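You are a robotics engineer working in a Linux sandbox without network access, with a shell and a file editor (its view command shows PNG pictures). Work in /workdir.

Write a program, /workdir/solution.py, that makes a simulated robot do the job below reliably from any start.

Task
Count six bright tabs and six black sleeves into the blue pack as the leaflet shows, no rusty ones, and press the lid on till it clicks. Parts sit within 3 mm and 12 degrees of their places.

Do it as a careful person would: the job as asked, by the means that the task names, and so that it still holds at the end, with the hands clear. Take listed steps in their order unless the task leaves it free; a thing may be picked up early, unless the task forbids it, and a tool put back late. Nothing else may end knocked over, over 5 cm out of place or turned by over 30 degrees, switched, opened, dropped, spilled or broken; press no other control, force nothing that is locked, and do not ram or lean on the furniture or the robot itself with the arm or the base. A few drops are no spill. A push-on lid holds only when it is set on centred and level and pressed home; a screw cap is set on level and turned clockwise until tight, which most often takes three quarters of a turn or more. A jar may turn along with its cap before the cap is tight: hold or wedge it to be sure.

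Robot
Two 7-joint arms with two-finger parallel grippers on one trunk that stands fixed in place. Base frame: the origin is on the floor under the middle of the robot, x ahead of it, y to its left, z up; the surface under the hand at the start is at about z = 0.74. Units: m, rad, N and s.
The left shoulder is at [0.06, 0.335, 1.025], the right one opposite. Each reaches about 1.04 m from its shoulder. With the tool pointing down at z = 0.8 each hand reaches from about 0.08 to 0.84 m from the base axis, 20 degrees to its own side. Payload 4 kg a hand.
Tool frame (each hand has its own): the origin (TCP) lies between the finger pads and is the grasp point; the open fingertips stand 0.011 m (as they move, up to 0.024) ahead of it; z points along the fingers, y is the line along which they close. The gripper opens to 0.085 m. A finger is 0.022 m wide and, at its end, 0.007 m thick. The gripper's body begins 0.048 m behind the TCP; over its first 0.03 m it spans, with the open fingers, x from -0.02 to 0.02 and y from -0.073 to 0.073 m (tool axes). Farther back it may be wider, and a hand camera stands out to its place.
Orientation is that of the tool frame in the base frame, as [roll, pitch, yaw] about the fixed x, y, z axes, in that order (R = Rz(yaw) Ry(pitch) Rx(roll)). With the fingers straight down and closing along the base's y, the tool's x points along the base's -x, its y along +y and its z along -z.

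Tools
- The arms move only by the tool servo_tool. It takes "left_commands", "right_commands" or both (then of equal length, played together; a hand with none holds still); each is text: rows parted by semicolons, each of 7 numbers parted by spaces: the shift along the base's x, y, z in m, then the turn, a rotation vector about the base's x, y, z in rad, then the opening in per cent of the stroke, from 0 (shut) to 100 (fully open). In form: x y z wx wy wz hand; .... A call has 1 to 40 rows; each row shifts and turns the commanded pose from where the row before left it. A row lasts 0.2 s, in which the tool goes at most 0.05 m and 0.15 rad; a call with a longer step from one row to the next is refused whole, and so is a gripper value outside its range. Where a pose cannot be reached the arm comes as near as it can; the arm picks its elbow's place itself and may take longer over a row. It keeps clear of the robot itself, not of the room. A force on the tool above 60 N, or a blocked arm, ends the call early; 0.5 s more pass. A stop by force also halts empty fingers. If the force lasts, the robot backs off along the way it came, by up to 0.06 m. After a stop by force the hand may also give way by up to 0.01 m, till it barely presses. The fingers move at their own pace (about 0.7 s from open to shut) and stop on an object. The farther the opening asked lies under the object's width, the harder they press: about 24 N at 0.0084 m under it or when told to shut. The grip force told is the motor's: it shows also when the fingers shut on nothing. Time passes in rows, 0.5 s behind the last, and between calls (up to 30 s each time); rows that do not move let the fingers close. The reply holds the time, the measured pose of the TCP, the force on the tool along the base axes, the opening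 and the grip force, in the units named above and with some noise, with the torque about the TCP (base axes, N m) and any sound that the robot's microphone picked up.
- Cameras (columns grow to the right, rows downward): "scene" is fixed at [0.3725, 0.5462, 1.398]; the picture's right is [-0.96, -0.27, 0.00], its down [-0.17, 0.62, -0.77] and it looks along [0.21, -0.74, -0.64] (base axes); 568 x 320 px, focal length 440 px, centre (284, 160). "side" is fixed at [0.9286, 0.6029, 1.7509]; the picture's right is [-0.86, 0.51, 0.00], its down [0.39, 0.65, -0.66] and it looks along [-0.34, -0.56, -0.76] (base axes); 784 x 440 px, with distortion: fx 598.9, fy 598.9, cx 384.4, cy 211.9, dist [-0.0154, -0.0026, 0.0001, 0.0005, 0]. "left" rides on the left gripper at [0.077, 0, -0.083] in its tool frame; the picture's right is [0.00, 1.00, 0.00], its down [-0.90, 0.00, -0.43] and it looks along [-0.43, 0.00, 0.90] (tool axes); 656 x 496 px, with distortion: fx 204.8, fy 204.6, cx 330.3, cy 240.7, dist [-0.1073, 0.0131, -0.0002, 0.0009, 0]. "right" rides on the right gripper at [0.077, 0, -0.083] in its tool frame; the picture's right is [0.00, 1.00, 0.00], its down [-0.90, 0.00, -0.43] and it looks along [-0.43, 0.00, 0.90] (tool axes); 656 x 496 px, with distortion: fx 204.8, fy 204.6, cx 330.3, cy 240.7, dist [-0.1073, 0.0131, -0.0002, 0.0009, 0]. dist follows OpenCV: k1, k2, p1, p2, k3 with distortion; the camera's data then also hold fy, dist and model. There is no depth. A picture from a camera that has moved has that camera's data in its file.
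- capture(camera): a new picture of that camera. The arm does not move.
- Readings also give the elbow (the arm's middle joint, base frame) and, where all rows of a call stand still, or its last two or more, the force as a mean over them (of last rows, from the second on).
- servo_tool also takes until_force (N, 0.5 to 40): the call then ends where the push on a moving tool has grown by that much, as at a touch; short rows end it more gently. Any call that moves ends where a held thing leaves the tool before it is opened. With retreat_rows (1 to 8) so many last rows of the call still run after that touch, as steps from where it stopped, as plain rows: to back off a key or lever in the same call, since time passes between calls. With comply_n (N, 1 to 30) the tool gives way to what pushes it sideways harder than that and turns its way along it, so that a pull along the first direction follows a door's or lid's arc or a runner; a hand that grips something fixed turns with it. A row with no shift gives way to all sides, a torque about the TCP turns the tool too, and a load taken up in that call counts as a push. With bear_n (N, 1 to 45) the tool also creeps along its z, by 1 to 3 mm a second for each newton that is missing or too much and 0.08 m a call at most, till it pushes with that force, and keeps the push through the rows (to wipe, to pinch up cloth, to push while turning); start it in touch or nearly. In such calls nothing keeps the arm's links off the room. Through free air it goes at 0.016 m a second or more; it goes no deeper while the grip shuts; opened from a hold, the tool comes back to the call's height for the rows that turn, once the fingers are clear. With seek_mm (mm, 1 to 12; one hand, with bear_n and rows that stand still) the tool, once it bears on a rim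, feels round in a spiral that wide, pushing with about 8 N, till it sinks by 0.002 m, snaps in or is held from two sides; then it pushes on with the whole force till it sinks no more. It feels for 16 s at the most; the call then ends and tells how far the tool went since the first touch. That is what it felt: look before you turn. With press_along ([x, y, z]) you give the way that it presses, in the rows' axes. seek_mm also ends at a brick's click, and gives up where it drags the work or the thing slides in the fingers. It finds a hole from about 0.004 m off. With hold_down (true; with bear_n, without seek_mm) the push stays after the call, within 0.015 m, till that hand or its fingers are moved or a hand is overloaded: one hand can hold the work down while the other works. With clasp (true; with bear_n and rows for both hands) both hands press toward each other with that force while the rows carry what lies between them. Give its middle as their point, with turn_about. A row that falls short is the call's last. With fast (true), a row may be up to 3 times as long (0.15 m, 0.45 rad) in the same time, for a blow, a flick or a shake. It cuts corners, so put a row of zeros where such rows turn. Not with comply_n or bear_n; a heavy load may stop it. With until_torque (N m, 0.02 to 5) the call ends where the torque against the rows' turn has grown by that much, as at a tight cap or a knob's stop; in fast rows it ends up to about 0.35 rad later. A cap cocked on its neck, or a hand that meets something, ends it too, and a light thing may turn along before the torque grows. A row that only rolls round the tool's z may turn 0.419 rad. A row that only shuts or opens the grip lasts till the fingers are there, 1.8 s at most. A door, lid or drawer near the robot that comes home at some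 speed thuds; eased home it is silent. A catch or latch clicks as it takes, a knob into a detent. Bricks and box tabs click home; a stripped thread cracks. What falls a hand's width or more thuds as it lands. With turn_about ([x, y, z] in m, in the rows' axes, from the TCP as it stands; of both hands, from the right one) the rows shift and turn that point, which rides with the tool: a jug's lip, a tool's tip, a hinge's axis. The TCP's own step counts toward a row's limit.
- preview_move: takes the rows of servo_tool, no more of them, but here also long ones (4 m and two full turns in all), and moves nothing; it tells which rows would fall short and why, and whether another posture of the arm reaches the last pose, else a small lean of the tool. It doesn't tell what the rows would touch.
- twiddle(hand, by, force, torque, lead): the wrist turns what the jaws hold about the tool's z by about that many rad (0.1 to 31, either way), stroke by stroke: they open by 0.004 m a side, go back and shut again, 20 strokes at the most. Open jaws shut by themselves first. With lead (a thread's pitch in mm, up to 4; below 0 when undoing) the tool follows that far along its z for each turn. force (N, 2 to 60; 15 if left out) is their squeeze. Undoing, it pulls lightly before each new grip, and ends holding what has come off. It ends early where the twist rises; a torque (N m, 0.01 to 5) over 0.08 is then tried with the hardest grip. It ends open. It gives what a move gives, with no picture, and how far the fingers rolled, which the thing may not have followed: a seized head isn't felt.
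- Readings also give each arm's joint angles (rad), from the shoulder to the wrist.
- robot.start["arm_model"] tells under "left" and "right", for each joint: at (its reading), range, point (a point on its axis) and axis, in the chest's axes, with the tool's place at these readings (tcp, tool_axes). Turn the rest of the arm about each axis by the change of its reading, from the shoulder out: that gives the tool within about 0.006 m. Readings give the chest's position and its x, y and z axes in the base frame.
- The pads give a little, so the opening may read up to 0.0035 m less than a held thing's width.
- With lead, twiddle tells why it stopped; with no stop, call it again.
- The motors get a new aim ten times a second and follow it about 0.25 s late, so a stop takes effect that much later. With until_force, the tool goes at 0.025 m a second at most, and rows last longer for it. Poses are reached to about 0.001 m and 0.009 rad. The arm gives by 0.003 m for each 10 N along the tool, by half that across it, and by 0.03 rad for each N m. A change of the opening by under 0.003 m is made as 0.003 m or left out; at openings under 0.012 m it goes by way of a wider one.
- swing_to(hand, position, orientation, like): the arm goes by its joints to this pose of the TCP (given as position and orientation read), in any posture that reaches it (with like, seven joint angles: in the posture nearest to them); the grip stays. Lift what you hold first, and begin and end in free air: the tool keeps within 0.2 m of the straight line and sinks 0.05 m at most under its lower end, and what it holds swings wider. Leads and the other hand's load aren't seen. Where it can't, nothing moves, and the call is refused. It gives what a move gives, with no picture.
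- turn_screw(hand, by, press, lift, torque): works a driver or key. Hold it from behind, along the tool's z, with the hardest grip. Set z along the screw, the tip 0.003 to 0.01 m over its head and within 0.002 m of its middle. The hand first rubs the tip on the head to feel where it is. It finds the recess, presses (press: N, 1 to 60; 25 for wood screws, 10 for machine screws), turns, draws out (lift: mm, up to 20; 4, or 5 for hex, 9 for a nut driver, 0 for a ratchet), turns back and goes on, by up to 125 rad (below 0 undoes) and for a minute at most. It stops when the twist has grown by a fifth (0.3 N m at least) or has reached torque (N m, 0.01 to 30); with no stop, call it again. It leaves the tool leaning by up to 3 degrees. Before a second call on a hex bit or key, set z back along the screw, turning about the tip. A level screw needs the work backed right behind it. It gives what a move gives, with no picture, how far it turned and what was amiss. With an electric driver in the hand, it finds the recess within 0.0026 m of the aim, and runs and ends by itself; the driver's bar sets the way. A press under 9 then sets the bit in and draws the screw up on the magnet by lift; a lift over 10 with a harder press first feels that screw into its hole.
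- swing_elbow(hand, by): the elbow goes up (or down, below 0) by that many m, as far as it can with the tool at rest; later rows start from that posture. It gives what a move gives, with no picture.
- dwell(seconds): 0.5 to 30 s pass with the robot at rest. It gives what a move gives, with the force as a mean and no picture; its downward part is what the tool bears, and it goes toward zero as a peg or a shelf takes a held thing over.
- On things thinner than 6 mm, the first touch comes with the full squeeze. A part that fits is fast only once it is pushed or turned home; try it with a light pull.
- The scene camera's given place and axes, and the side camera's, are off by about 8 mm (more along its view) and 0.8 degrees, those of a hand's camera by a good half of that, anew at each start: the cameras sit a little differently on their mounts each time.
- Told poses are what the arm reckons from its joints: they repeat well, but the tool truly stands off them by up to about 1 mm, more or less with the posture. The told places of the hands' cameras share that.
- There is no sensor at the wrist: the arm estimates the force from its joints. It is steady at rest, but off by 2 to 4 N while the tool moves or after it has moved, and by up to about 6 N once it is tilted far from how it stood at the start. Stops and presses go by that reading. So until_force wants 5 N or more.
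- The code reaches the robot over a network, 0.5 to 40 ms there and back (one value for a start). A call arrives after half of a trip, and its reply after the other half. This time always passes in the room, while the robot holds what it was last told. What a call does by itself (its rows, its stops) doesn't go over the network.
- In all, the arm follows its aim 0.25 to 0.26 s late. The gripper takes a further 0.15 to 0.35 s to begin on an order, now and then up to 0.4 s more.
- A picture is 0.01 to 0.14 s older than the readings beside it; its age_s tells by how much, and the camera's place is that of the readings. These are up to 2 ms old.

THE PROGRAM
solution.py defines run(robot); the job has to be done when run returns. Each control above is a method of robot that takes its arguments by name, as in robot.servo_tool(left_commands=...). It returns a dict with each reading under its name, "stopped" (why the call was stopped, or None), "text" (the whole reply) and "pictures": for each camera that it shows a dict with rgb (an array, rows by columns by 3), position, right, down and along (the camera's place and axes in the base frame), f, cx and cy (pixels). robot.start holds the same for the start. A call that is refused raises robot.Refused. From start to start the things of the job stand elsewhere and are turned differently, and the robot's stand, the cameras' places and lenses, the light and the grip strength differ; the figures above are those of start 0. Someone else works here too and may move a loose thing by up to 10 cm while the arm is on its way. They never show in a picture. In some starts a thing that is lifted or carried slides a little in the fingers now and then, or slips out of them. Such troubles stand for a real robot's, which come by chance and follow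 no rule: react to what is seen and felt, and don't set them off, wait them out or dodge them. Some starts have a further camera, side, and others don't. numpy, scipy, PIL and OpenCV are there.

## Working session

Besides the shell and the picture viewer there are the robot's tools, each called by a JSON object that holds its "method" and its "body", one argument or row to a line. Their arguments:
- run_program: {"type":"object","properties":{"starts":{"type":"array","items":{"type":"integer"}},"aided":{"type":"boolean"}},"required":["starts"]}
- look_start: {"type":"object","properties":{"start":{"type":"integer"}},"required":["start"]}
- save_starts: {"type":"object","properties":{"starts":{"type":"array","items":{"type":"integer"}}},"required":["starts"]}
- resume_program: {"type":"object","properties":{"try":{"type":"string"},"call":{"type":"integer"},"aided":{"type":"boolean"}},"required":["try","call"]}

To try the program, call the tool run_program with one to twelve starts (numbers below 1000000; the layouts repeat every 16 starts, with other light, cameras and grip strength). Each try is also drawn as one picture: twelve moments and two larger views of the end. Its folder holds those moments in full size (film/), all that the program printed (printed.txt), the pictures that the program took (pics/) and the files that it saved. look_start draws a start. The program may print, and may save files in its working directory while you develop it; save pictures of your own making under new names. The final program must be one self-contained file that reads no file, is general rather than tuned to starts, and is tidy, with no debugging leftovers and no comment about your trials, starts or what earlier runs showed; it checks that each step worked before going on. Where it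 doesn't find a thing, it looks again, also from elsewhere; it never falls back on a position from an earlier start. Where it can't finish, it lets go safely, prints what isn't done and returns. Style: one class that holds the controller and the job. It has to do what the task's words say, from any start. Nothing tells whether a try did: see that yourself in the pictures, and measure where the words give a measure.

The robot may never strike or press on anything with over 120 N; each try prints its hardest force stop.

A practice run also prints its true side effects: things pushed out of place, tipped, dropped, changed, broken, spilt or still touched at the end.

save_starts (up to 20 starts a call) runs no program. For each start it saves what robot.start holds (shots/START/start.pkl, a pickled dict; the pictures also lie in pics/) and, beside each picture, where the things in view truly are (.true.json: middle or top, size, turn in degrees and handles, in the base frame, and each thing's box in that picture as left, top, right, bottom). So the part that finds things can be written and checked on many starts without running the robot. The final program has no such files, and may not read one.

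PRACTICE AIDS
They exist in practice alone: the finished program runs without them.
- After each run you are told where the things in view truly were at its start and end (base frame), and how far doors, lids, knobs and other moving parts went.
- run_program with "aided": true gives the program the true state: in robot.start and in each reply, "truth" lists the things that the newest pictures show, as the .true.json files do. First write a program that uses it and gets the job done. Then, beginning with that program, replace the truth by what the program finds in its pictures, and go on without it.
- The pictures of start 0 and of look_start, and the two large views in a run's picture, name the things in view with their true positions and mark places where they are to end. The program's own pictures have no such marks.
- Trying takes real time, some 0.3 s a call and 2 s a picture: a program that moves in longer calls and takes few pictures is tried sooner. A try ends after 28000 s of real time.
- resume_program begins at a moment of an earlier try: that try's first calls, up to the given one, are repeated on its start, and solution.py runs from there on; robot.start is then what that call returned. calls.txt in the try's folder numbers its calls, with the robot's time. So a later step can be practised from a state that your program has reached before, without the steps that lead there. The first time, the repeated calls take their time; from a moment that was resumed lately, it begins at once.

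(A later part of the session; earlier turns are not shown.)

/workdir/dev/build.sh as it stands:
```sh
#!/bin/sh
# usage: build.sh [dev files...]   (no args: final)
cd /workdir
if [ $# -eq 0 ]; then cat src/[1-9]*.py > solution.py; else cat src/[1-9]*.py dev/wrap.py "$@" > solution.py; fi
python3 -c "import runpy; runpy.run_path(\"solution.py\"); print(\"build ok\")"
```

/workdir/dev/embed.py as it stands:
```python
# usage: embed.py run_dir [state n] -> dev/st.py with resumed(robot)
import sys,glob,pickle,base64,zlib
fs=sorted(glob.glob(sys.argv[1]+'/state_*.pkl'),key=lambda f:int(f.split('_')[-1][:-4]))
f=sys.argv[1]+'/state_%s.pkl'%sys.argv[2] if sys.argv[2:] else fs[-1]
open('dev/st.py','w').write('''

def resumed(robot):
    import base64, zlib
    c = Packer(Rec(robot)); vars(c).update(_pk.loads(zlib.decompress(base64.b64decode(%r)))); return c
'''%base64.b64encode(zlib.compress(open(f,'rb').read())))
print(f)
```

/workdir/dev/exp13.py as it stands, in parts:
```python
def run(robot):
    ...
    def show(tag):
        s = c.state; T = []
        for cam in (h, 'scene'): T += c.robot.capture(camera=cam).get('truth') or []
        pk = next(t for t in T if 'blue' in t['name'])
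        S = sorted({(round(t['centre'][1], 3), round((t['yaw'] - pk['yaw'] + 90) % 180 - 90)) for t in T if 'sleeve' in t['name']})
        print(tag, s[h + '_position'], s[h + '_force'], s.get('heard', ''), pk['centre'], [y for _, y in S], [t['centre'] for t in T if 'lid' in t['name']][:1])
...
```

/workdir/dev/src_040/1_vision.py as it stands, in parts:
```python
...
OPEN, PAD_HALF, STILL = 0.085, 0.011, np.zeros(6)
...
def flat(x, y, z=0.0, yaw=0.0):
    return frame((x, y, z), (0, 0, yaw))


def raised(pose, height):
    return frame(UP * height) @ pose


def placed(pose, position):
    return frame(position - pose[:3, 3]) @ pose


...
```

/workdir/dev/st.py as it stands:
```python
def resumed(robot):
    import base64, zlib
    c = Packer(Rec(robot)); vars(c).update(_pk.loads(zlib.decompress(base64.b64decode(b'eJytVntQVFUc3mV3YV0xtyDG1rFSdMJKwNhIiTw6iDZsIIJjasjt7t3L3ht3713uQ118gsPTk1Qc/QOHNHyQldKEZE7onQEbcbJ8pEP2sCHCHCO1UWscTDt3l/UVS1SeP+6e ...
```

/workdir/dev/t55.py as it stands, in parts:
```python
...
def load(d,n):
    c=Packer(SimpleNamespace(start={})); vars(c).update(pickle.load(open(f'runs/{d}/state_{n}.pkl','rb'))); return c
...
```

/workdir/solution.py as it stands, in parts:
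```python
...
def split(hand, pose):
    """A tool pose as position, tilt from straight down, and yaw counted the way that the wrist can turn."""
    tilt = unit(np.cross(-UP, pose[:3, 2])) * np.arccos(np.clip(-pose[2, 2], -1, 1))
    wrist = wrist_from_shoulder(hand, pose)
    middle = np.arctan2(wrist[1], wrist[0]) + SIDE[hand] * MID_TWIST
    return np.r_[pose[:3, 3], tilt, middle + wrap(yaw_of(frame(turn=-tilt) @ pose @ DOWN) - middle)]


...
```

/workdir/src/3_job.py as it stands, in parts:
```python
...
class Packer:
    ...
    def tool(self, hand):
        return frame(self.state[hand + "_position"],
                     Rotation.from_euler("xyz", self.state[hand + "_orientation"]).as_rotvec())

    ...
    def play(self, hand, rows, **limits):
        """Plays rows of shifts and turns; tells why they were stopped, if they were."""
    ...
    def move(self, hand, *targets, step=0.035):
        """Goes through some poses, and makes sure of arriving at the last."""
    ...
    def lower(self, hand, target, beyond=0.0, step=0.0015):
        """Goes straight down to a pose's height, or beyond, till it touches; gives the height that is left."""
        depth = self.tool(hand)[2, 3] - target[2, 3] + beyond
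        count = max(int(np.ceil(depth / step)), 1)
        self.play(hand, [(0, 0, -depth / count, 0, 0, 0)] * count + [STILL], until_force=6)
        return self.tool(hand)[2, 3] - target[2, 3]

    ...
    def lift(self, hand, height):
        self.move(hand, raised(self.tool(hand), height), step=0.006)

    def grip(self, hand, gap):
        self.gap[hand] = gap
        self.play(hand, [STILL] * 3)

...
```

```bash
cd /workdir && sed -n 1,110p src/1_vision.py; cat dev/wrap.py; grep -n -A45 "> pick_lid" runs/041_start93/log.txt | tail -60; sed -n 445,470p runs/041_start93/calls.txt | cut -c1-250
```

```text
"""Counts six bright tabs and six black sleeves into the blue pack and presses its lid on."""
from copy import deepcopy
from itertools import product, takewhile
from types import SimpleNamespace

import cv2
import numpy as np
from scipy.optimize import least_squares
from scipy.spatial.transform import Rotation

# The board's frame: u runs along it to the robot's right, v away from the robot, z is the base's.
TABLE_Z, BOARD_Z, FENCE_Z, RACK_Z, DECK_Z = 0.740, 0.7487, 0.755, 0.7596, 0.7616
RACK_SEAT_Z, PACK_SEAT_Z, LID_SEAT_Z = 0.751, 0.7518, 0.753
BOARD_HALF, RACK_HALF, DECK_HALF = (0.27, 0.11), (0.0701, 0.0400), (0.07405, 0.02484)
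RACKS = [(-0.185, -0.010), (0.185, -0.010)]
RACK_PLACES = [(u + du, v + dv) for u, v in RACKS
               for du, dv in [(d, -0.025) for d in (-0.054, -0.018, 0.018, 0.054)]
               + [(d, 0.025) for d in (-0.036, 0.0, 0.036)]]
PACK_V, SLOT_V, POCKET_V = -0.030, 0.0140, -0.0131
COLUMNS = [(i - 2.5) * 0.02355 for i in range(6)]
TOPS = [((0, 0), BOARD_HALF, BOARD_Z), (RACKS[0], RACK_HALF, RACK_Z), (RACKS[1], RACK_HALF, RACK_Z),
        ((0, PACK_V), (0.0872, 0.015), FENCE_Z), ((0, PACK_V), (0.05, 0.038), FENCE_Z),
        ((0, PACK_V), (0.0775, 0.0285), LID_SEAT_Z), ((0, PACK_V), DECK_HALF, DECK_Z)]
LANE_U, ELBOW_U, WALL_U, LEAFLET_V = 0.101, 0.4, 0.455, 0.155
TAB_HALF = np.array([0.005, 0.0005, 0.013])
SLEEVE_HALF = np.array([0.005, 0.004, 0.0105])
LID_HALF = np.array([0.0775, 0.0285, 0.016])

# The arms and hands.
SIDE = {"left": 1, "right": -1}
UPPER_ARM, FOREARM, HAND_LENGTH = 0.4208, 0.3144, 0.3095
SHOULDER, REST, MID_TWIST = np.array([0.06, 0.335, 1.0247]), np.array([0.40, 0.27, 1.0]), 2.88
ELBOW_UP = np.array([0.2, 0.15, 0.0, 1.86, 0.0, 1.13, 1.4])  # the joints at rest
ELBOW_IN = np.array([6, 0, 9, 0, 0, 0, 0])  # their change for each metre that the elbow is to go to the left
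ELBOW_SWING = (0.3, 0.7, 0.3, 0.45, 0.45, 0.05)  # how far it may swing by itself, for the tool's shifts and turns
OPEN, PAD_HALF, STILL = 0.085, 0.011, np.zeros(6)
UP, DOWN = np.array([0.0, 0.0, 1.0]), np.diag([-1.0, 1.0, -1.0, 1.0])
CORNERS = np.array(list(product((-1.0, 1.0), repeat=3)))
LID_OUTLINE = CORNERS * (0.0769, 0.0277, 0.0159)
TAB_FACE = np.array(list(product(range(-1, 2), [0], range(-3, 4)))) * 0.004


def frame(position=(0, 0, 0), turn=(0, 0, 0)):
    """A 4 x 4 pose from a position and a rotation vector."""
    pose = np.eye(4)
    pose[:3, :3] = cv2.Rodrigues(np.asarray(turn, float))[0]
    pose[:3, 3] = position
    return pose


def flat(x, y, z=0.0, yaw=0.0):
    return frame((x, y, z), (0, 0, yaw))


def raised(pose, height):
    return frame(UP * height) @ pose


def placed(pose, position):
    return frame(position - pose[:3, 3]) @ pose


def facing(pose, direction):
    """The pose, turned end for end if its z points against a direction."""
    return pose if pose[:3, 2] @ direction >= 0 else pose @ frame(turn=(0, np.pi, 0))


def distance(pose, other):
    return np.linalg.norm(pose[:3, 3] - other[:3, 3])


def inverse(pose):
    return np.linalg.inv(pose)


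def apply(pose, points):
    return np.asarray(points, float) @ pose[:3, :3].T + pose[:3, 3]


def turn_of(pose):
    return Rotation.from_matrix(pose[:3, :3]).as_rotvec()


def yaw_of(pose):
    return np.arctan2(pose[1, 0], pose[0, 0])


def wrap(angle, period=2 * np.pi):
    return (angle + period / 2) % period - period / 2


def unit(vectors):
    return vectors / np.maximum(np.linalg.norm(vectors, axis=-1, keepdims=True), 1e-12)


def within(points, centre, half, margin=0.0):
    """Which points lie over an axis-aligned rectangle."""
    return np.all(np.abs(np.asarray(points)[..., :2] - centre) < np.add(half, margin), axis=-1)


def grid(u_range, v_range, step, z=0.0):
    u, v = np.meshgrid(np.arange(*u_range, step), np.arange(*v_range, step))
    return np.stack([u, v, np.full_like(u, z)], axis=-1)


def floor_height(points):
    """The height of the table, board, rack or pack under points given in the board's frame."""
    return np.max([np.where(within(points, centre, half), z, TABLE_Z) for centre, half, z in TOPS], axis=0)




import pickle as _pk, time as _time
np.set_printoptions(precision=2, suppress=True, linewidth=220)
def LOG(*a):
    print(*a, file=open('log.txt', 'a'))
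class Rec:
    def __init__(s, r):
        s.r, s.start, s.Refused, s.n, s.truth = r, r.start, r.Refused, 0, r.start.get('truth')
        s.f = open('rec.pkl', 'wb'); s.save('start', {}, r.start)
    def save(s, name, kw, o):
        o = dict(o)
        if o.get('pictures'):
            o['pictures'] = {c: {**p, 'rgb': cv2.imencode('.png', p['rgb'], [cv2.IMWRITE_PNG_COMPRESSION, 1])[1]} for c, p in o['pictures'].items()}
        _pk.dump((name, kw, o), s.f); s.f.flush()
    def __getattr__(s, name):
        def call(**kw):
            s.n += 1
            try: o = getattr(s.r, name)(**kw)
            except s.Refused as e:
                LOG(f'  #{s.n} {name} REFUSED', e); s.save(name, kw, {'refused': str(e)}); raise
            s.save(name, kw, o)
            if 'leant' in o['text']: print('LEANT', s.n, [l for l in o['text'].split('\n') if 'leant' in l])
            if o.get('truth'): s.truth = o['truth']
            h = kw.get('hand') or kw.get('camera') or ('left' if 'left_commands' in kw else 'right')
            if 'time_s' in o:
                extra = {k: v for k, v in o.items() if not k.startswith(('left', 'right', 'chest', 'stopped')) and k not in ('stopped', 'text', 'time_s', 'pictures', 'truth')}
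                LOG(f'  #{s.n} {name[:5]} {h[0]} t={o["time_s"]}', o[h + '_position'], 'F', o.get(h + '_mean force', o[h + '_force']), 'gap', o[h + '_finger_gap'], o[h + '_grasp_force'],
                    {k: v for k, v in kw.items() if 'comm' not in k and name == 'servo_tool'} or '', (o['stopped'] or '').replace('the force on the tool changed by as much as was asked','FORCE').split('; the commanded')[0], extra or '')
            else: LOG(f'  #{s.n} {name} {h}', o['text'][:200] if name != 'capture' else '')
            return o
        return call
573-  #397 servo r t=578.6 [0.4807, 0.0732, 0.8001] F [-1.3, -0.9, -2.6] gap 0.0479 0.1  stopped in row 8 (right hand): the held thing left the tool 
574-!! step a part slipped from the fingers
575-> let_go
576-  #398 servo r t=579.9 [0.4805, 0.0733, 0.8001] F [-1.82, -0.92, -1.57] gap 0.0724 0.0   
577-  #399 servo r t=581.8 [0.4814, 0.073, 0.8354] F [-2.0, -1.4, -1.4] gap 0.0724 0.0   
578-> park right
579-  #400 servo r t=583.5 [0.4394, -0.0988, 0.9173] F [-2.7, -0.5, -1.5] gap 0.0724 0.0   
580-  #401 servo r t=584.7 [0.4191, -0.1845, 0.9585] F [-0.9, -1.1, -2.2] gap 0.0724 0.1   
581-  #402 servo r t=585.6 [0.4061, -0.2418, 0.9856] F [-1.5, -0.5, -1.0] gap 0.0724 0.2   
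582-  #403 servo r t=586.5 [0.3987, -0.2702, 0.9998] F [-2.9, -0.2, -1.3] gap 0.0724 0.2   
583-  #404 swing r t=588.6 [0.4003, -0.2702, 1.0004] F [-1.0, -1.4, -1.7] gap 0.0724 0.0   
584-> take_stock
585-> tour left
586-  #405 servo l t=591.5 [0.637, -0.0045, 0.8995] F [-0.5, 0.5, -1.3] gap 0.0853 0.1   
587-  #406 capture left 
588-  #407 servo l t=593.1 [0.7667, 0.0103, 0.8998] F [-0.3, 0.9, -1.2] gap 0.0853 0.0   
589-  #408 capture left 
590-  #409 servo l t=595.1 [0.7435, 0.2087, 0.9002] F [-0.6, 0.0, -0.9] gap 0.0853 0.0   
591-  #410 capture left 
592-  #411 servo l t=596.9 [0.6145, 0.1942, 0.8996] F [0.3, 0.3, -0.9] gap 0.0853 0.0   
593-  #412 capture left 
594-  #413 servo l t=598.5 [0.5986, 0.2022, 0.8202] F [0.0, 0.4, 0.0] gap 0.0853 0.1   
595-  #414 capture left 
596-  #415 servo l t=600.4 [0.6069, 0.1277, 0.8198] F [0.8, 1.3, -0.4] gap 0.0853 0.1   
597-  #416 capture left 
598-  #417 servo l t=602.2 [0.6188, 0.0286, 0.8203] F [0.2, 0.9, -0.8] gap 0.0853 0.1   
599-  #418 capture left 
--
641:> pick_lid left cost0.6 lean0/0 (-106.2,-176.5,755.8,y4 s0.66)
642-  #451 servo l t=646.9 [0.4796, 0.0844, 0.842] F [1.5, -0.4, -1.0] gap 0.0724 0.1   
643-  #452 capture left 
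644-  #453 servo l t=648.1 [0.4792, 0.084, 0.8059] F [1.3, 0.2, -1.4] gap 0.0724 0.1   
645-  #454 capture left 
646-> pick left cost0.6 lean0/0 (-106.5,-176.5,756.6,y4 s0.66)
647-  #455 servo l t=650.0 [0.4799, 0.0846, 0.7925] F [0.5, 1.3, -1.0] gap 0.0724 0.0   
648-  #456 servo l t=652.1 [0.4798, 0.0849, 0.7724] F [1.0, 0.4, -1.3] gap 0.0724 0.0 {'until_force': 6}  
649-= left 0.0
650-  #457 servo l t=654.5 [0.4797, 0.085, 0.7732] F [0.75, 0.46, 0.15] gap 0.0536 22.3   
651-= lid (-106.5,-176.5,756.6,y4 s0.66) (-105.9,-176.1,756,y5,t0)
652-> insert left cost0.6 lean0/0 (-106.5,-176.5,756.6,y4 s0.66)
653-  #458 servo l t=656.0 [0.4802, 0.0846, 0.792] F [0.3, 0.2, -1.4] gap 0.0533 21.7   
654-  #459 servo l t=658.6 [0.636, -0.0039, 0.8127] F [-0.5, 0.5, -1.3] gap 0.0562 31.8   
655-  #460 servo l t=659.7 [0.6371, -0.003, 0.8023] F [-0.4, 0.5, 0.3] gap 0.0569 40.8   
656-  #461 servo l t=660.6 [0.6367, -0.0038, 0.8024] F [-0.2, 0.6, -0.2] gap 0.0569 40.7   
657-  #462 servo l t=663.4 [0.6374, -0.0041, 0.7869] F [0.0, 0.5, 0.7] gap 0.0569 40.3 {'until_force': 6}  
658-= left 2.2
659-  #463 servo l t=664.9 [0.6374, -0.0041, 0.7869] F [-0.2, 0.56, 0.95] gap 0.072 0.0   
660-  #464 servo l t=666.8 [0.6372, -0.004, 0.8223] F [0.7, -0.4, -2.2] gap 0.072 0.0   
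661-> press_lid left
662-  #465 servo l t=668.8 [0.6372, -0.0041, 0.8221] F [0.61, -0.31, -2.19] gap 0.0 32.3   
663-  #466 servo l t=669.7 [0.6366, -0.0038, 0.8223] F [0.4, 0.1, -1.4] gap 0.0 31.5   
664-  #467 servo l t=672.6 [0.6373, -0.004, 0.8088] F [0.1, 1.1, 2.6] gap 0.0 31.5 {'until_force': 6}  
665-= left -1.0
666-  #468 servo l t=675.2 [0.6379, -0.0048, 0.808] F [-3.47, 3.15, 13.33] gap 0.0 30.4 {'bear_n': 15, 'press_along': [0, 0, -1]}  
667-  #469 servo l t=677.7 [0.6377, -0.0048, 0.8071] F [-8.17, 6.13, 27.93] gap 0.0 31.1 {'bear_n': 30, 'press_along': [0, 0, -1]}  {'heard': 'snap'}
668-  #470 servo l t=679.6 [0.6364, -0.0038, 0.8142] F [-0.5, -0.6, -2.2] gap 0.0 32.2   
669-  #471 servo l t=681.1 [0.6375, -0.0042, 0.8366] F [-0.5, 1.3, -2.4] gap 0.0 32.1   
670-> let_go
671-> park left
672-  #472 servo l t=684.3 [0.3998, 0.2691, 1.0] F [0.4, 1.5, -1.9] gap 0.0 31.8   
445 635.8 s servo_tool
446 637.3 s servo_tool
447 640.4 s servo_tool
448 642.3 s servo_tool
449 644.6 s servo_tool
450 644.7 s capture
451 646.9 s servo_tool
452 646.9 s capture
453 648.1 s servo_tool
454 648.1 s capture
455 650.0 s servo_tool
456 652.1 s servo_tool
457 654.5 s servo_tool
458 656.0 s servo_tool
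459 658.6 s servo_tool
460 659.7 s servo_tool
461 660.6 s servo_tool
462 663.4 s servo_tool
463 664.9 s servo_tool
464 666.8 s servo_tool
465 668.8 s servo_tool
466 669.7 s servo_tool
467 672.6 s servo_tool
468 675.2 s servo_tool
469 677.7 s servo_tool
470 679.6 s servo_tool
```

```bash
cd /workdir && for r in runs/041_start*; do echo $r; tac $r/log.txt | awk '/> press_lid/{f=1} f{print} /> insert/{if(f) exit}' | tac | cut -c1-130; done; cat dev/t71.py
```

```text
runs/041_start89
> insert right cost0.3 lean0/0 (-150.3,-220.8,756.7,y0 s0.96)
  #332 servo r t=539.9 [0.4831, 0.0317, 0.7924] F [2.5, 1.5, -1.2] gap 0.0542 13.4   
  #333 servo r t=543.5 [0.6613, -0.132, 0.8138] F [1.2, -0.3, -1.4] gap 0.0567 23.4   
  #334 servo r t=544.6 [0.6616, -0.1324, 0.8008] F [1.2, 0.1, -1.0] gap 0.0567 22.8   
  #335 servo r t=547.1 [0.6622, -0.1324, 0.7887] F [-0.1, 0.7, 0.1] gap 0.0567 23.3 {'until_force': 6}  
= left 4.0
  #336 servo r t=548.7 [0.6622, -0.1324, 0.7888] F [-0.01, 0.6, -0.68] gap 0.0719 0.1   
  #337 servo r t=550.6 [0.6623, -0.1321, 0.8233] F [1.8, 1.8, -1.5] gap 0.0719 0.0   
> press_lid right
runs/041_start90
> insert right cost0.4 lean0/0 (-150.6,-221.0,756.9,y-0 s0.86)
  #326 servo r t=512.2 [0.4893, 0.0596, 0.793] F [0.0, -0.5, -0.6] gap 0.0549 14.9   
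  #327 servo r t=514.9 [0.6684, -0.1053, 0.8135] F [-1.2, 1.5, 0.6] gap 0.0563 18.7   
  #328 servo r t=516.0 [0.668, -0.1044, 0.8004] F [0.1, -1.6, 1.8] gap 0.0568 20.8   
  #329 servo r t=516.9 [0.6692, -0.1039, 0.8014] F [0.1, 0.1, 0.1] gap 0.0568 20.9   
  #330 servo r t=517.8 [0.6692, -0.1053, 0.8013] F [0.2, 0.7, 0.7] gap 0.0568 20.6   
  #331 servo r t=518.7 [0.6693, -0.1036, 0.8013] F [-0.2, 2.3, 0.7] gap 0.0568 21.2   
  #332 servo r t=521.4 [0.6691, -0.1044, 0.7869] F [0.6, -0.3, 2.4] gap 0.0568 21.1 {'until_force': 6}  
= left 2.2
  #333 servo r t=522.9 [0.6691, -0.1044, 0.787] F [0.6, -0.35, 2.51] gap 0.072 0.0   
  #334 servo r t=524.8 [0.6694, -0.1044, 0.8224] F [0.3, 1.1, -0.7] gap 0.072 0.1   
> press_lid right
runs/041_start91
> insert left cost1.0 lean0/0 (47.9,-219.5,756.9,y-180 s0.44)
  #415 servo l t=645.4 [0.4952, -0.0476, 0.7926] F [-0.2, 0.1, -1.1] gap 0.0536 17.9   
  #416 servo l t=649.2 [0.6782, 0.0153, 0.8132] F [-0.1, 1.1, 1.8] gap 0.0567 33.1   
  #417 servo l t=651.1 [0.6779, 0.0157, 0.8014] F [0.7, -0.4, 1.2] gap 0.0567 32.7   
  #418 servo l t=653.8 [0.6784, 0.0163, 0.7895] F [0.0, -1.2, 3.7] gap 0.0567 33.2 {'until_force': 6}  
= left 4.8
  #419 servo l t=655.5 [0.6776, 0.0165, 0.7872] F [0.36, -0.31, 1.37] gap 0.072 0.0   
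  #420 servo l t=657.4 [0.6778, 0.0168, 0.8227] F [-0.6, -0.5, -1.8] gap 0.072 0.1   
> press_lid left
runs/041_start92
> insert left cost0.9 lean0/0 (-7.1,-174.6,756.5,y1 s0.57)
  #650 servo l t=918.5 [0.5413, 0.0147, 0.7923] F [-1.3, 0.3, -2.6] gap 0.0537 17.2   
  #651 servo l t=921.4 [0.6853, 0.0106, 0.813] F [-0.7, 0.3, -1.7] gap 0.0567 27.0   
  #652 servo l t=922.5 [0.685, 0.0113, 0.8018] F [-0.6, 1.0, 2.4] gap 0.0573 27.2   
  #653 servo l t=925.2 [0.6847, 0.0115, 0.7887] F [0.9, -0.5, 4.7] gap 0.0573 26.6 {'until_force': 6}  
= left 4.0
  #654 servo l t=926.7 [0.6844, 0.0117, 0.7876] F [0.03, -0.82, 2.62] gap 0.072 0.1   
  #655 servo l t=928.6 [0.6849, 0.0117, 0.8222] F [0.6, 0.5, -1.6] gap 0.072 0.1   
> press_lid left
runs/041_start93
> insert left cost0.6 lean0/0 (-106.5,-176.5,756.6,y4 s0.66)
  #458 servo l t=656.0 [0.4802, 0.0846, 0.792] F [0.3, 0.2, -1.4] gap 0.0533 21.7   
  #459 servo l t=658.6 [0.636, -0.0039, 0.8127] F [-0.5, 0.5, -1.3] gap 0.0562 31.8   
  #460 servo l t=659.7 [0.6371, -0.003, 0.8023] F [-0.4, 0.5, 0.3] gap 0.0569 40.8   
  #461 servo l t=660.6 [0.6367, -0.0038, 0.8024] F [-0.2, 0.6, -0.2] gap 0.0569 40.7   
  #462 servo l t=663.4 [0.6374, -0.0041, 0.7869] F [0.0, 0.5, 0.7] gap 0.0569 40.3 {'until_force': 6}  
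= left 2.2
  #463 servo l t=664.9 [0.6374, -0.0041, 0.7869] F [-0.2, 0.56, 0.95] gap 0.072 0.0   
  #464 servo l t=666.8 [0.6372, -0.004, 0.8223] F [0.7, -0.4, -2.2] gap 0.072 0.0   
> press_lid left
runs/041_start94
> insert right cost1.4 lean0/0 (-79.5,-100.8,765.2,y0 s0.64)
  #292 servo r t=476.5 [0.5119, 0.0217, 0.8015] F [-0.7, -0.1, -0.5] gap 0.0539 15.7   
  #293 servo r t=479.2 [0.5796, -0.0614, 0.8124] F [-0.4, -1.7, 0.7] gap 0.0571 21.8   
  #294 servo r t=480.3 [0.5787, -0.0625, 0.8018] F [-0.7, -0.9, 2.4] gap 0.0571 28.5   
  #295 servo r t=481.3 [0.5798, -0.0617, 0.8019] F [-0.2, -1.4, 1.4] gap 0.0571 29.3   
  #296 servo r t=484.0 [0.5802, -0.0611, 0.7887] F [-1.6, -1.2, 3.1] gap 0.0571 28.7 {'until_force': 6}  
= left 4.0
  #297 servo r t=485.7 [0.5802, -0.0613, 0.7877] F [-0.8, -0.83, 2.16] gap 0.0719 0.2   
  #298 servo r t=487.7 [0.5803, -0.0608, 0.8228] F [-0.3, -0.7, -1.3] gap 0.0719 0.0   
> press_lid right
runs/041_start95
> insert right cost0.5 lean0/0 (117.9,91.5,765.3,y-22 s0.90)
  #379 servo r t=610.4 [0.7053, -0.2096, 0.801] F [-0.9, -2.4, -0.8] gap 0.0536 16.8   
  #380 servo r t=613.2 [0.5846, -0.0924, 0.8133] F [-0.4, -3.4, 0.5] gap 0.0567 29.4   
  #381 servo r t=614.4 [0.5842, -0.0929, 0.8009] F [-1.2, -2.7, 1.5] gap 0.0567 28.5   
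  #382 servo r t=616.9 [0.5843, -0.0926, 0.7884] F [0.1, -1.2, 3.2] gap 0.0567 29.0 {'until_force': 6}  
= left 3.7
  #383 servo r t=618.4 [0.5842, -0.0928, 0.7876] F [-0.74, -2.87, 2.04] gap 0.0721 0.1   
  #384 servo r t=620.3 [0.5836, -0.0924, 0.8225] F [-1.1, -2.3, -2.5] gap 0.0721 0.1   
> press_lid right
runs/041_start96
> insert right cost0.7 lean10/0 (67.6,79.2,764.0,y-19 s0.90)
  #345 servo r t=519.3 [0.714, -0.1554, 0.7995] F [0.2, -0.4, -1.3] gap 0.0548 36.9   
  #346 servo r t=521.0 [0.6329, -0.0993, 0.8393] F [1.3, 0.3, -0.9] gap 0.0548 36.7   
  #347 servo r t=522.2 [0.6058, -0.0805, 0.8129] F [1.8, 0.3, -1.7] gap 0.0583 42.4   
  #348 servo r t=523.3 [0.6072, -0.08, 0.8016] F [0.7, -0.8, 1.5] gap 0.0595 42.0   
  #349 servo r t=524.2 [0.6056, -0.0801, 0.8017] F [1.0, -1.4, 0.8] gap 0.0595 41.6   
  #350 servo r t=525.1 [0.6074, -0.08, 0.8016] F [1.2, -0.8, 1.0] gap 0.0595 42.0   
  #351 servo r t=526.0 [0.6057, -0.0797, 0.8018] F [1.2, -1.6, -0.3] gap 0.0595 41.9   
  #352 servo r t=527.4 [0.6057, -0.0798, 0.8002] F [1.2, -1.2, 0.8] gap 0.0595 41.9 {'until_force': 6} stopped in row 5 (right han
= left 15.5
  #353 servo r t=528.5 [0.606, -0.0803, 0.8091] F [1.2, -1.2, -0.5] gap 0.0595 41.3   
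  #354 servo r t=529.5 [0.6061, -0.0813, 0.8013] F [0.7, -1.1, 1.8] gap 0.0595 42.0   
  #355 servo r t=531.6 [0.6062, -0.0813, 0.7955] F [-0.2, 0.0, 1.7] gap 0.0592 41.7 {'until_force': 6} stopped in row 8 (right han
= left 10.8
  #356 servo r t=532.7 [0.6056, -0.0812, 0.8035] F [0.4, 0.8, -1.2] gap 0.0592 41.5   
  #357 servo r t=533.6 [0.607, -0.0784, 0.8013] F [-0.6, 0.3, 0.4] gap 0.0592 42.1   
  #358 servo r t=534.7 [0.6058, -0.0787, 0.8011] F [0.1, 1.0, -1.0] gap 0.0592 41.6   
  #359 servo r t=535.6 [0.6069, -0.0783, 0.8012] F [0.5, 0.4, -0.2] gap 0.0592 41.6   
  #360 servo r t=536.5 [0.6061, -0.0791, 0.8011] F [0.4, 0.7, -0.4] gap 0.0592 42.2   
  #361 servo r t=539.0 [0.6056, -0.079, 0.7887] F [1.6, -0.9, 2.2] gap 0.0592 41.7 {'until_force': 6}  
= left 4.0
  #362 servo r t=540.5 [0.6054, -0.079, 0.7877] F [1.32, -0.5, 0.81] gap 0.0727 0.1   
  #363 servo r t=542.4 [0.606, -0.0787, 0.8231] F [-0.6, -0.7, -2.1] gap 0.0727 0.1   
> press_lid right
runs/041_start97
> insert left cost1.9 lean6/6 (-27.7,78.7,764.9,y2 s0.88)
  #311 servo l t=492.6 [0.7135, 0.0098, 0.8014] F [0.7, 0.5, -0.7] gap 0.0531 24.9   
  #312 servo l t=494.6 [0.6068, -0.0265, 0.8139] F [0.5, 1.9, -0.4] gap 0.0561 36.5   
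  #313 servo l t=495.7 [0.606, -0.0263, 0.8028] F [0.3, 1.8, 0.8] gap 0.0571 44.2   
  #314 servo l t=498.4 [0.6061, -0.0262, 0.7885] F [1.1, 1.5, 1.2] gap 0.0571 44.4 {'until_force': 6}  
= left 2.8
  #315 servo l t=500.0 [0.6061, -0.0262, 0.7885] F [0.84, 1.09, 1.31] gap 0.072 0.1   
  #316 servo l t=502.0 [0.6064, -0.0258, 0.8233] F [-0.9, 0.7, 1.4] gap 0.072 0.1   
> press_lid left
runs/041_start98
> insert right cost0.9 lean0/0 (-41.1,68.2,765.5,y162 s0.93)
  #305 servo r t=474.3 [0.6724, -0.0051, 0.8015] F [0.6, -0.7, 2.1] gap 0.0545 14.3   
  #306 servo r t=477.5 [0.5736, -0.0453, 0.8132] F [-1.1, -1.3, 1.8] gap 0.0568 16.6   
  #307 servo r t=478.8 [0.5741, -0.0449, 0.8011] F [1.2, -1.3, 2.6] gap 0.0568 17.9   
  #308 servo r t=481.3 [0.5746, -0.0445, 0.7896] F [0.6, -2.7, 5.6] gap 0.0568 17.2 {'until_force': 6}  
= left 4.9
  #309 servo r t=482.8 [0.5742, -0.0452, 0.7877] F [1.5, -2.02, 3.66] gap 0.0723 0.0   
  #310 servo r t=484.7 [0.5742, -0.0448, 0.8225] F [-0.6, -1.1, 1.8] gap 0.0723 0.1   
> press_lid right
import sys, re, glob, numpy as np
w = lambda a: (a + 90) % 180 - 90
rows = []
for f in sorted(glob.glob('runs/*/log.txt')):
    if int(f[5:8]) < int(sys.argv[1]): continue
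    last = None; lefts = []; gap = None
    for i, l in enumerate(open(f)):
        if l.startswith('= refit'):
            m = re.findall(r'y(-?\d+),t(\d+)', l); truth = int(m[0][0]) if len(m) == 1 else None
        if l.startswith('> pick '):
            m = re.search(r'lean(\d+)/\d+ \((\S+),y(-?\d+) s([\d.]+)', l); last = m and (int(m[3]), int(m[1]), m[2], float(m[4]), i); lefts = []
        if l.startswith('= left'): lefts.append(float(l.split()[2]))
        if 'until_force' in l: F = re.search(r'F (\[.*?\]) gap (\S+)', l)
        if l.startswith('= packed') and last and last[3] > .5:
            m = re.findall(r'762,y(-?\d+),t(\d+)', l)
            if len(m) == 1 and truth is not None: rows.append((w(int(m[0][0])), w(truth - last[0]), last[1], f[5:-8], last[4], last[2], last[3], lefts, F[1], F[2]))
a = np.array([r[:3] for r in rows], float)
print(len(a), 'packed sd', a[:, 0].std(), 'est sd', a[:, 1].std(), 'slope', np.polyfit(a[:, 1], a[:, 0], 1))
print(np.bincount(np.abs(a[:, 0]).astype(int)), np.bincount(np.abs(a[:, 1]).astype(int)))
for r in rows:
    if abs(r[0]) >= 4 or abs(r[1]) >= 7: print(*r)
```

```bash
cd /workdir && python3 - <<'E'
import pickle
f=open('runs/041_start93/rec.pkl','rb'); n=0; calls=[]
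while True:
    try: name,kw,o=pickle.load(f)
    except EOFError: break
    if 458<=n<=464: calls.append((n,name,kw))
    n+=1
open('dev/exp14.py','w').write('''
CALLS = %r
def run(robot):
    h = 'left'
    def show(tag, s):
        T = []
        for cam in (h, 'right', 'scene'): T += robot.capture(camera=cam).get('truth') or []
        pk = next(t for t in T if 'blue' in t['name'])
        S = sorted({(round(t['centre'][1], 3), round((t['yaw'] - pk['yaw'] + 90) %% 180 - 90), t['tilt']) for t in T if 'sleeve' in t['name']})
        print(tag, s[h + '_position'], s[h + '_force'], s.get('heard', ''), pk['centre'], pk['yaw'], [y[1:] for y in S], [(t['centre'], t['yaw'], t['tilt']) for t in T if 'lid' in t['name']][:1])
    show('start', robot.start)
    for n, name, kw in CALLS[1:]:
        show(n, getattr(robot, name)(**kw))
''' % calls)
E
cp dev/exp14.py solution.py
```

```text
(no output)
```

{"method": "resume_program", "body": {
  "try": "041_start93",
  "call": 458,
  "aided": true
}}

```text
start 93: the program ran to its end; ended at 668 s after 27 calls; force stops 0; side effects: none; picture: runs/045_start93/film.png
truly, at the start (base frame, m): bright steel tab middle [0.605, 0.232, 0.764], turned -84.0 degrees; black plastic sleeve middle [0.754, 0.088, 0.759], turned 129.0 degrees; bright steel tab middle [0.617, 0.125, 0.764], turned -84.0 degrees; black plastic sleeve middle [0.518, 0.024, 0.75], turned -90.0 degrees; bright steel tab middle [0.661, 0.184, 0.764], turned -84.0 degrees; black plastic sleeve middle [0.591, 0.09, 0.759], turned -39.0 degrees; black plastic sleeve middle [0.781, -0.238, 0.759], turned -12.0 degrees; bright steel tab middle [0.651, -0.171, 0.764], turned -84.0 degrees; bright steel tab middle [0.655, -0.207,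 0.764], turned -84.0 degrees; black plastic sleeve middle [0.616, -0.206, 0.759], turned 94.0 degrees; black plastic sleeve middle [0.563, -0.173, 0.75], turned -64.0 degrees; bright steel tab middle [0.707, -0.219, 0.764], turned -84.0 degrees; clear pack lid middle [0.773, -0.097, 0.765], turned -105.0 degrees; rusty reject tab middle [0.613, 0.161, 0.764], turned -84.0 degrees; blue pack middle [0.637, -0.005, 0.755], turned -84.0 degrees; counting work board middle [0.667, -0.001, 0.75], turned -84.0 degrees
truly, at the end (base frame, m): bright steel tab middle [0.65, 0.008, 0.765], turned -84.0 degrees; black plastic sleeve middle [0.618, 0.052, 0.762], turned 103.0 degrees; bright steel tab middle [0.648, 0.031, 0.765], turned -84.0 degrees; black plastic sleeve middle [0.623, 0.005, 0.762], turned -81.0 degrees; bright steel tab middle [0.645, 0.056, 0.765], turned -84.0 degrees; black plastic sleeve middle [0.62, 0.029, 0.762], turned -85.0 degrees; black plastic sleeve middle [0.632, -0.065, 0.762], turned 96.0 degrees; bright steel tab middle [0.656, -0.038, 0.765], turned -84.0 degrees; bright steel tab middle [0.652, -0.015, 0.765], turned -84.0 degrees; black plastic sleeve middle [0.626, -0.018, 0.762], turned 96.0 degrees; black plastic sleeve middle [0.628, -0.041, 0.762], turned -82.0 degrees; bright steel tab middle [0.658, -0.061, 0.765], turned -84.0 degrees; clear pack lid middle [0.637, -0.004, 0.769], turned -84.0 degrees; blue pack middle [0.637, -0.005, 0.755], turned -84.0 degrees; counting work board middle [0.667, -0.001, 0.75], turned -84.0 degrees; rusty reject tab middle [0.699, -0.148, 0.764], turned -84.0 degrees
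start [0.4802, 0.0847, 0.792] [0.3, 0.2, -1.4]  [0.637, -0.004, 0.755] -83.0 [(-1, 0), (1, 0), (0, 0), (0, 0), (1, 0), (-1, 0)] [([0.48, 0.084, 0.775], -79.0, 0)]
459 [0.6364, -0.004, 0.8137] [0.0, 1.0, -2.0]  [0.637, -0.004, 0.755] -83.0 [(-1, 0), (1, 0), (0, 0), (0, 0), (1, 0), (-1, 0)] [([0.636, -0.004, 0.797], -84.0, 0)]
460 [0.6368, -0.0029, 0.8019] [-0.9, 0.5, 0.1]  [0.637, -0.004, 0.755] -83.0 [(-1, 0), (1, 0), (0, 0), (0, 0), (1, 0), (-1, 0)] [([0.637, -0.003, 0.786], -84.0, 0)]
461 [0.6374, -0.0044, 0.8022] [-1.1, 0.9, -0.6]  [0.637, -0.004, 0.755] -83.0 [(-1, 0), (1, 0), (0, 0), (0, 0), (1, 0), (-1, 0)] [([0.637, -0.005, 0.786], -84.0, 0)]
462 [0.6375, -0.0042, 0.7872] [-1.0, 0.6, 0.4]  [0.637, -0.005, 0.755] -84.0 [(0, 0), (2, 0), (0, 0), (3, 0), (-1, 0), (7, 0)] [([0.637, -0.004, 0.771], -84.0, 0)]
463 [0.6375, -0.0042, 0.7873] [-0.7, 0.7, 0.7]  [0.637, -0.005, 0.755] -84.0 [(0, 0), (2, 0), (0, 0), (3, 0), (-1, 0), (7, 0)] [([0.637, -0.004, 0.769], -84.0, 0)]
464 [0.6371, -0.0042, 0.8226] [0.3, 1.0, -1.6]  [0.637, -0.005, 0.755] -84.0 [(0, 0), (2, 0), (0, 0), (3, 0), (-1, 0), (7, 0)] [([0.637, -0.004, 0.769], -84.0, 0)]
```

```bash
cd /workdir && python3 - <<'E'
s=open('dev/exp14.py').read()
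s=s.replace("""    for n, name, kw in CALLS[1:]:
        show(n, getattr(robot, name)(**kw))
""","""    for n, name, kw in CALLS[1:4]:
        s = getattr(robot, name)(**kw)
    g = CALLS[3][2]['left_commands'].split()[-1]
    print(CALLS[4])
    show('over', s)
    for i in range(9):
        show(i, robot.servo_tool(left_commands=f'0 0 -0.002 0 0 0 {g};0 0 0 0 0 0 {g}'))
""").replace("(h, 'right', 'scene')","(h, 'scene')")
open('solution.py','w').write(s)
E
```

```text
(no output)
```

{"method": "resume_program", "body": {
  "try": "041_start93",
  "call": 458,
  "aided": true
}}

```text
start 93: the program ran to its end; ended at 670 s after 34 calls; force stops 0; side effects: cp lid is still touched; picture: runs/046_start93/film.png
truly, at the start (base frame, m): bright steel tab middle [0.605, 0.232, 0.764], turned -84.0 degrees; black plastic sleeve middle [0.754, 0.088, 0.759], turned 129.0 degrees; bright steel tab middle [0.617, 0.125, 0.764], turned -84.0 degrees; black plastic sleeve middle [0.518, 0.024, 0.75], turned -90.0 degrees; bright steel tab middle [0.661, 0.184, 0.764], turned -84.0 degrees; black plastic sleeve middle [0.591, 0.09, 0.759], turned -39.0 degrees; black plastic sleeve middle [0.781, -0.238, 0.759], turned -12.0 degrees; bright steel tab middle [0.651, -0.171, 0.764], turned -84.0 degrees; bright steel tab middle [0.655, -0.207, 0.764], turned -84.0 degrees; black plastic sleeve middle [0.616, -0.206, 0.759], turned 94.0 degrees; black plastic sleeve middle [0.563, -0.173, 0.75], turned -64.0 degrees; bright steel tab middle [0.707, -0.219, 0.764], turned -84.0 degrees; clear pack lid middle [0.773, -0.097, 0.765], turned -105.0 degrees; rusty reject tab middle [0.613, 0.161, 0.764], turned -84.0 degrees; blue pack middle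 [0.637, -0.005, 0.755], turned -84.0 degrees; counting work board middle [0.667, -0.001, 0.75], turned -84.0 degrees
truly, at the end (base frame, m): bright steel tab middle [0.651, 0.008, 0.765], turned -84.0 degrees; black plastic sleeve middle [0.618, 0.052, 0.763], turned 98.0 degrees; bright steel tab middle [0.647, 0.032, 0.765], turned -84.0 degrees; black plastic sleeve middle [0.623, 0.005, 0.762], turned -88.0 degrees; bright steel tab middle [0.645, 0.056, 0.765], turned -84.0 degrees; black plastic sleeve middle [0.62, 0.029, 0.762], turned -82.0 degrees; black plastic sleeve middle [0.632, -0.065, 0.762], turned 97.0 degrees; bright steel tab middle [0.656, -0.039, 0.765], turned -84.0 degrees; bright steel tab middle [0.652, -0.015, 0.765], turned -84.0 degrees; black plastic sleeve middle [0.625, -0.018, 0.762], turned 96.0 degrees; black plastic sleeve middle [0.628, -0.042, 0.762], turned -83.0 degrees; bright steel tab middle [0.658, -0.061, 0.765], turned -84.0 degrees; clear pack lid middle [0.637, -0.005, 0.769], turned -84.0 degrees; blue pack middle [0.637, -0.005, 0.755], turned -84.0 degrees; counting work board middle [0.667, -0.001, 0.75], turned -84.0 degrees; rusty reject tab middle [0.699, -0.148, 0.764], turned -84.0 degrees
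004, 0.755] -83.0 [(-1, 0), (1, 0), (0, 0), (0, 0), (1, 0), (-1, 0)] [([0.48, 0.084, 0.775], -79.0, 0)]
(462, 'servo_tool', {'left_commands': '0.000000 0.000000 -0.001465 0.000000 0.000000 0.000000 57.647059;0.000000 0.000000 -0.001465 0.000000 0.000000 0.000000 57.647059;0.000000 0.000000 -0.001465 0.000000 0.000000 0.000000 57.647059;0.000000 0.000000 -0.001465 0.000000 0.000000 0.000000 57.647059;0.000000 0.000000 -0.001465 0.000000 0.000000 0.000000 57.647059;0.000000 0.000000 -0.001465 0.000000 0.000000 0.000000 57.647059;0.000000 0.000000 -0.001465 0.000000 0.000000 0.000000 57.647059;0.000000 0.000000 -0.001465 0.000000 0.000000 0.000000 57.647059;0.000000 0.000000 -0.001465 0.000000 0.000000 0.000000 57.647059;0.000000 0.000000 -0.001465 0.000000 0.000000 0.000000 57.647059;0.000000 0.000000 0.000000 0.000000 0.000000 0.000000 57.647059', 'until_force': 6})
over [0.6368, -0.0039, 0.8021] [-0.4, 0.9, 0.6]  [0.637, -0.004, 0.755] -83.0 [(-1, 0), (1, 0), (0, 0), (0, 0), (1, 0), (-1, 0)] [([0.637, -0.004, 0.786], -84.0, 0)]
0 [0.6368, -0.0039, 0.7996] [-0.3, 0.6, -0.1]  [0.637, -0.004, 0.755] -83.0 [(-1, 0), (1, 0), (0, 0), (0, 0), (1, 0), (-1, 0)] [([0.637, -0.004, 0.783], -84.0, 0)]
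1 [0.6371, -0.004, 0.7975] [-0.5, 0.6, 1.0]  [0.637, -0.004, 0.755] -83.0 [(-1, 0), (1, 0), (0, 0), (0, 0), (1, 0), (-1, 0)] [([0.637, -0.004, 0.781], -84.0, 0)]
2 [0.6369, -0.0039, 0.7964] [-0.3, 1.3, 0.7]  [0.637, -0.004, 0.755] -83.0 [(-1, 0), (1, 0), (0, 0), (0, 0), (1, 0), (-1, 0)] [([0.637, -0.004, 0.78], -84.0, 0)]
3 [0.6369, -0.0038, 0.7941] [-1.0, 1.4, 0.5]  [0.637, -0.004, 0.755] -83.0 [(-1, 0), (1, 0), (0, 0), (0, 0), (1, 0), (-1, 0)] [([0.637, -0.004, 0.778], -84.0, 0)]
4 [0.6369, -0.0038, 0.792] [-1.2, 0.9, 0.4]  [0.637, -0.004, 0.755] -83.0 [(-1, 0), (1, 0), (0, 0), (0, 0), (1, 0), (-1, 0)] [([0.637, -0.004, 0.776], -84.0, 0)]
5 [0.6369, -0.004, 0.7899] [-0.5, 0.2, 0.3]  [0.637, -0.004, 0.755] -83.0 [(-1, 0), (1, 0), (0, 0), (0, 0), (1, 0), (-1, 0)] [([0.637, -0.004, 0.774], -84.0, 0)]
6 [0.637, -0.0038, 0.788] [-0.6, 0.5, -0.3]  [0.637, -0.004, 0.755] -84.0 [(0, 0), (2, 0), (1, 0), (1, 0), (2, 0), (0, 0)] [([0.637, -0.004, 0.772], -84.0, 0)]
7 [0.637, -0.004, 0.786] [-0.4, 1.6, -0.2]  [0.637, -0.005, 0.755] -84.0 [(1, 0), (1, 0), (0, 0), (-4, 0), (2, 0), (2, 0)] [([0.637, -0.004, 0.77], -84.0, 0)]
8 [0.6374, -0.0042, 0.7855] [-0.5, 1.3, 3.0]  [0.637, -0.005, 0.755] -84.0 [(1, 0), (1, 0), (0, 0), (-4, 0), (2, 0), (2, 0)] [([0.637, -0.005, 0.769], -84.0, 0)]
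```

```bash
cd /workdir && ls runs/042_start106 runs/041_start93 | head -40; tail -22 runs/042_start106/calls.txt; ls runs/042_start106/film; tac runs/043_start106/log.txt | awk '/> let_go/{f=1} f{print} /> insert/{if(f) exit}' | tac | cut -c1-130
```

```text
runs/041_start93:
calls.txt
film
film.png
log.txt
pics
printed.txt
rec.pkl
solution.py
state_115.pkl
state_130.pkl
state_146.pkl
state_166.pkl
state_180.pkl
state_189.pkl
state_230.pkl
state_253.pkl
state_271.pkl
state_289.pkl
state_306.pkl
state_331.pkl
state_356.pkl
state_382.pkl
state_397.pkl
state_444.pkl
state_471.pkl
state_48.pkl
state_54.pkl
state_96.pkl

runs/042_start106:
calls.txt
film
film.png
pics
printed.txt
solution.py
314 504.3 s capture
315 505.4 s servo_tool
316 505.4 s capture
317 507.3 s servo_tool
318 509.4 s servo_tool
319 511.6 s servo_tool
320 513.1 s servo_tool
321 516.5 s servo_tool
322 517.7 s servo_tool
323 518.6 s servo_tool
324 521.3 s servo_tool
325 522.8 s servo_tool
326 524.7 s servo_tool
327 526.8 s servo_tool
328 527.7 s servo_tool
329 530.8 s servo_tool
330 533.3 s servo_tool
331 535.8 s servo_tool
332 537.7 s servo_tool
333 539.2 s servo_tool
334 541.9 s servo_tool
335 542.8 s servo_tool
00_0s.png
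01_34s.png
02_59s.png
03_86s.png
04_110s.png
05_141s.png
06_185s.png
07_233s.png
08_289s.png
09_357s.png
10_443s.png
11_543s.png
> insert right cost0.4 lean0/0 (-150.3,-219.4,756.7,y1 s0.87)
  #338 servo r t=543.9 [0.4903, 0.059, 0.7928] F [-0.9, 1.5, -1.0] gap 0.0536 22.2   
  #339 servo r t=547.4 [0.6704, -0.104, 0.8126] F [-0.5, 0.4, 0.9] gap 0.0567 36.4   
  #340 servo r t=548.5 [0.6694, -0.1042, 0.8014] F [0.7, 1.2, -0.9] gap 0.0567 36.9   
  #341 servo r t=549.4 [0.6705, -0.1042, 0.8015] F [1.3, 1.0, -0.6] gap 0.0567 36.8   
  #342 servo r t=552.1 [0.6713, -0.1036, 0.789] F [0.4, 0.5, 1.4] gap 0.0567 36.6 {'until_force': 6}  
= left 4.3
  #343 servo r t=553.6 [0.6709, -0.1039, 0.7882] F [0.78, 0.43, 0.27] gap 0.0721 0.0   
  #344 servo r t=555.5 [0.6711, -0.1038, 0.8231] F [-1.4, 1.3, -1.5] gap 0.0721 0.0   
> press_lid right
  #345 servo r t=557.5 [0.671, -0.1038, 0.8229] F [-1.46, 1.29, -1.49] gap 0.0 27.2   
  #346 servo r t=558.4 [0.6698, -0.1046, 0.8217] F [-0.3, 1.0, -0.5] gap 0.0 26.7   
  #347 servo r t=561.2 [0.6701, -0.1042, 0.811] F [-0.1, 0.7, 1.4] gap 0.0 27.1 {'until_force': 6} stopped in row 12 (right hand):
= left 1.2
  #348 servo r t=563.8 [0.6701, -0.1039, 0.8105] F [-5.13, -1.06, 13.27] gap 0.0 27.1 {'bear_n': 15, 'press_along': [0, 0, -1]}  
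  #349 servo r t=566.3 [0.67, -0.1035, 0.81] F [-11.37, -3.57, 28.1] gap 0.0 27.1 {'bear_n': 30, 'press_along': [0, 0, -1]}  
  #350 servo r t=568.8 [0.6692, -0.1031, 0.8089] F [-17.99, -5.17, 43.12] gap 0.0 27.0 {'bear_n': 45, 'press_along': [0, 0, -1]}  
  #351 servo r t=570.7 [0.6708, -0.1031, 0.8105] F [-1.0, 1.2, 3.5] gap 0.0 26.7   
  #352 servo r t=572.4 [0.669, -0.1046, 0.8364] F [-0.5, 1.3, -0.9] gap 0.0 27.4   
  #353 servo r t=573.3 [0.6698, -0.104, 0.8212] F [-0.8, 2.6, 0.2] gap 0.0 27.2   
  #354 servo r t=576.2 [0.6704, -0.1032, 0.8086] F [-1.4, 1.1, 3.2] gap 0.0 26.9 {'until_force': 6}  
= left -1.2
  #355 servo r t=577.3 [0.6688, -0.1035, 0.8085] F [-0.3, 2.5, 3.8] gap 0.0 27.1 {'bear_n': 5, 'press_along': [0, 0, -1]}  
  #356 servo r t=579.8 [0.6695, -0.1032, 0.8082] F [-3.08, 1.05, 13.54] gap 0.0 26.7 {'bear_n': 15, 'press_along': [0, 0, -1]}  
  #357 servo r t=582.3 [0.67, -0.1029, 0.8069] F [-7.76, -1.35, 27.93] gap 0.0 26.5 {'bear_n': 30, 'press_along': [0, 0, -1]}  {'h
  #358 servo r t=584.2 [0.6669, -0.1037, 0.8145] F [0.1, 1.2, -0.9] gap 0.0 27.6   
  #359 servo r t=585.8 [0.6701, -0.1023, 0.8371] F [-0.8, 0.2, -1.2] gap 0.0 27.3   
> let_go
```

```bash
cd /workdir && cat > dev/exp15.py <<'E'


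def run(robot):
    c = resumed(robot); h = c.working = 'left'; c.gap[h] = .049
    rng = np.random.default_rng(1)
    def yaws():
        T = c.robot.capture(camera=h).get('truth') or []
        pk = next(t for t in T if 'blue' in t['name'])
        S = sorted((t['centre'][1], t['yaw']) for t in T if 'sleeve' in t['name'])
        lid = next(t for t in T if 'lid' in t['name'])
        return np.array([y for _, y in S]), pk, lid
    def diff(a, b):
        return ((b[0] - a[0] + 90) % 180 - 90).astype(int) if len(a[0]) == len(b[0]) else np.array([0])
    c.robot.servo_tool(**CALL459); c.play(h, [STILL])
    base = placed(c.tool(h), np.array([.6370, -.0041, .7847]))
    for i in range(N):
        left = LEFTS[i % len(LEFTS)]
        off = rng.uniform(-1, 1, 3) * (.0008, .0008, .012)
        target = placed(flat(0, 0, 0, off[2]) @ base, base[:3, 3] + (off[0], off[1], 0))
        c.move(h, raised(target, .0166), step=.006)
        a = yaws()
        got = c.lower(h, target, -left)
        b = yaws()
        c.grip(h, .072)
        d = yaws()
        print(f'{left*1000:.0f} {got*1000:.1f}', (off * (1000, 1000, 57)).round(1), *diff(a, b), '|', *diff(b, d), '|', b[2]['centre'][2], d[2]['centre'][2])
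        z = d[2]['centre'][2] + .016
        c.move(h, placed(base, np.array([*d[2]['centre'][:2], z])), step=.002)
        c.grip(h, .049)
        c.lift(h, .015)
N = 18; LEFTS = [.002, .004, .0065]
E
python3 - <<'E'
import pickle
f=open('runs/041_start93/rec.pkl','rb')
for n in range(460): name,kw,o=pickle.load(f)
open('dev/c459.py','w').write('\nCALL459 = %r\n'%kw)
E
python3 dev/embed.py runs/041_start93 444 && sh dev/build.sh dev/st.py dev/c459.py dev/exp15.py
```

```text
runs/041_start93/state_444.pkl
build ok
```

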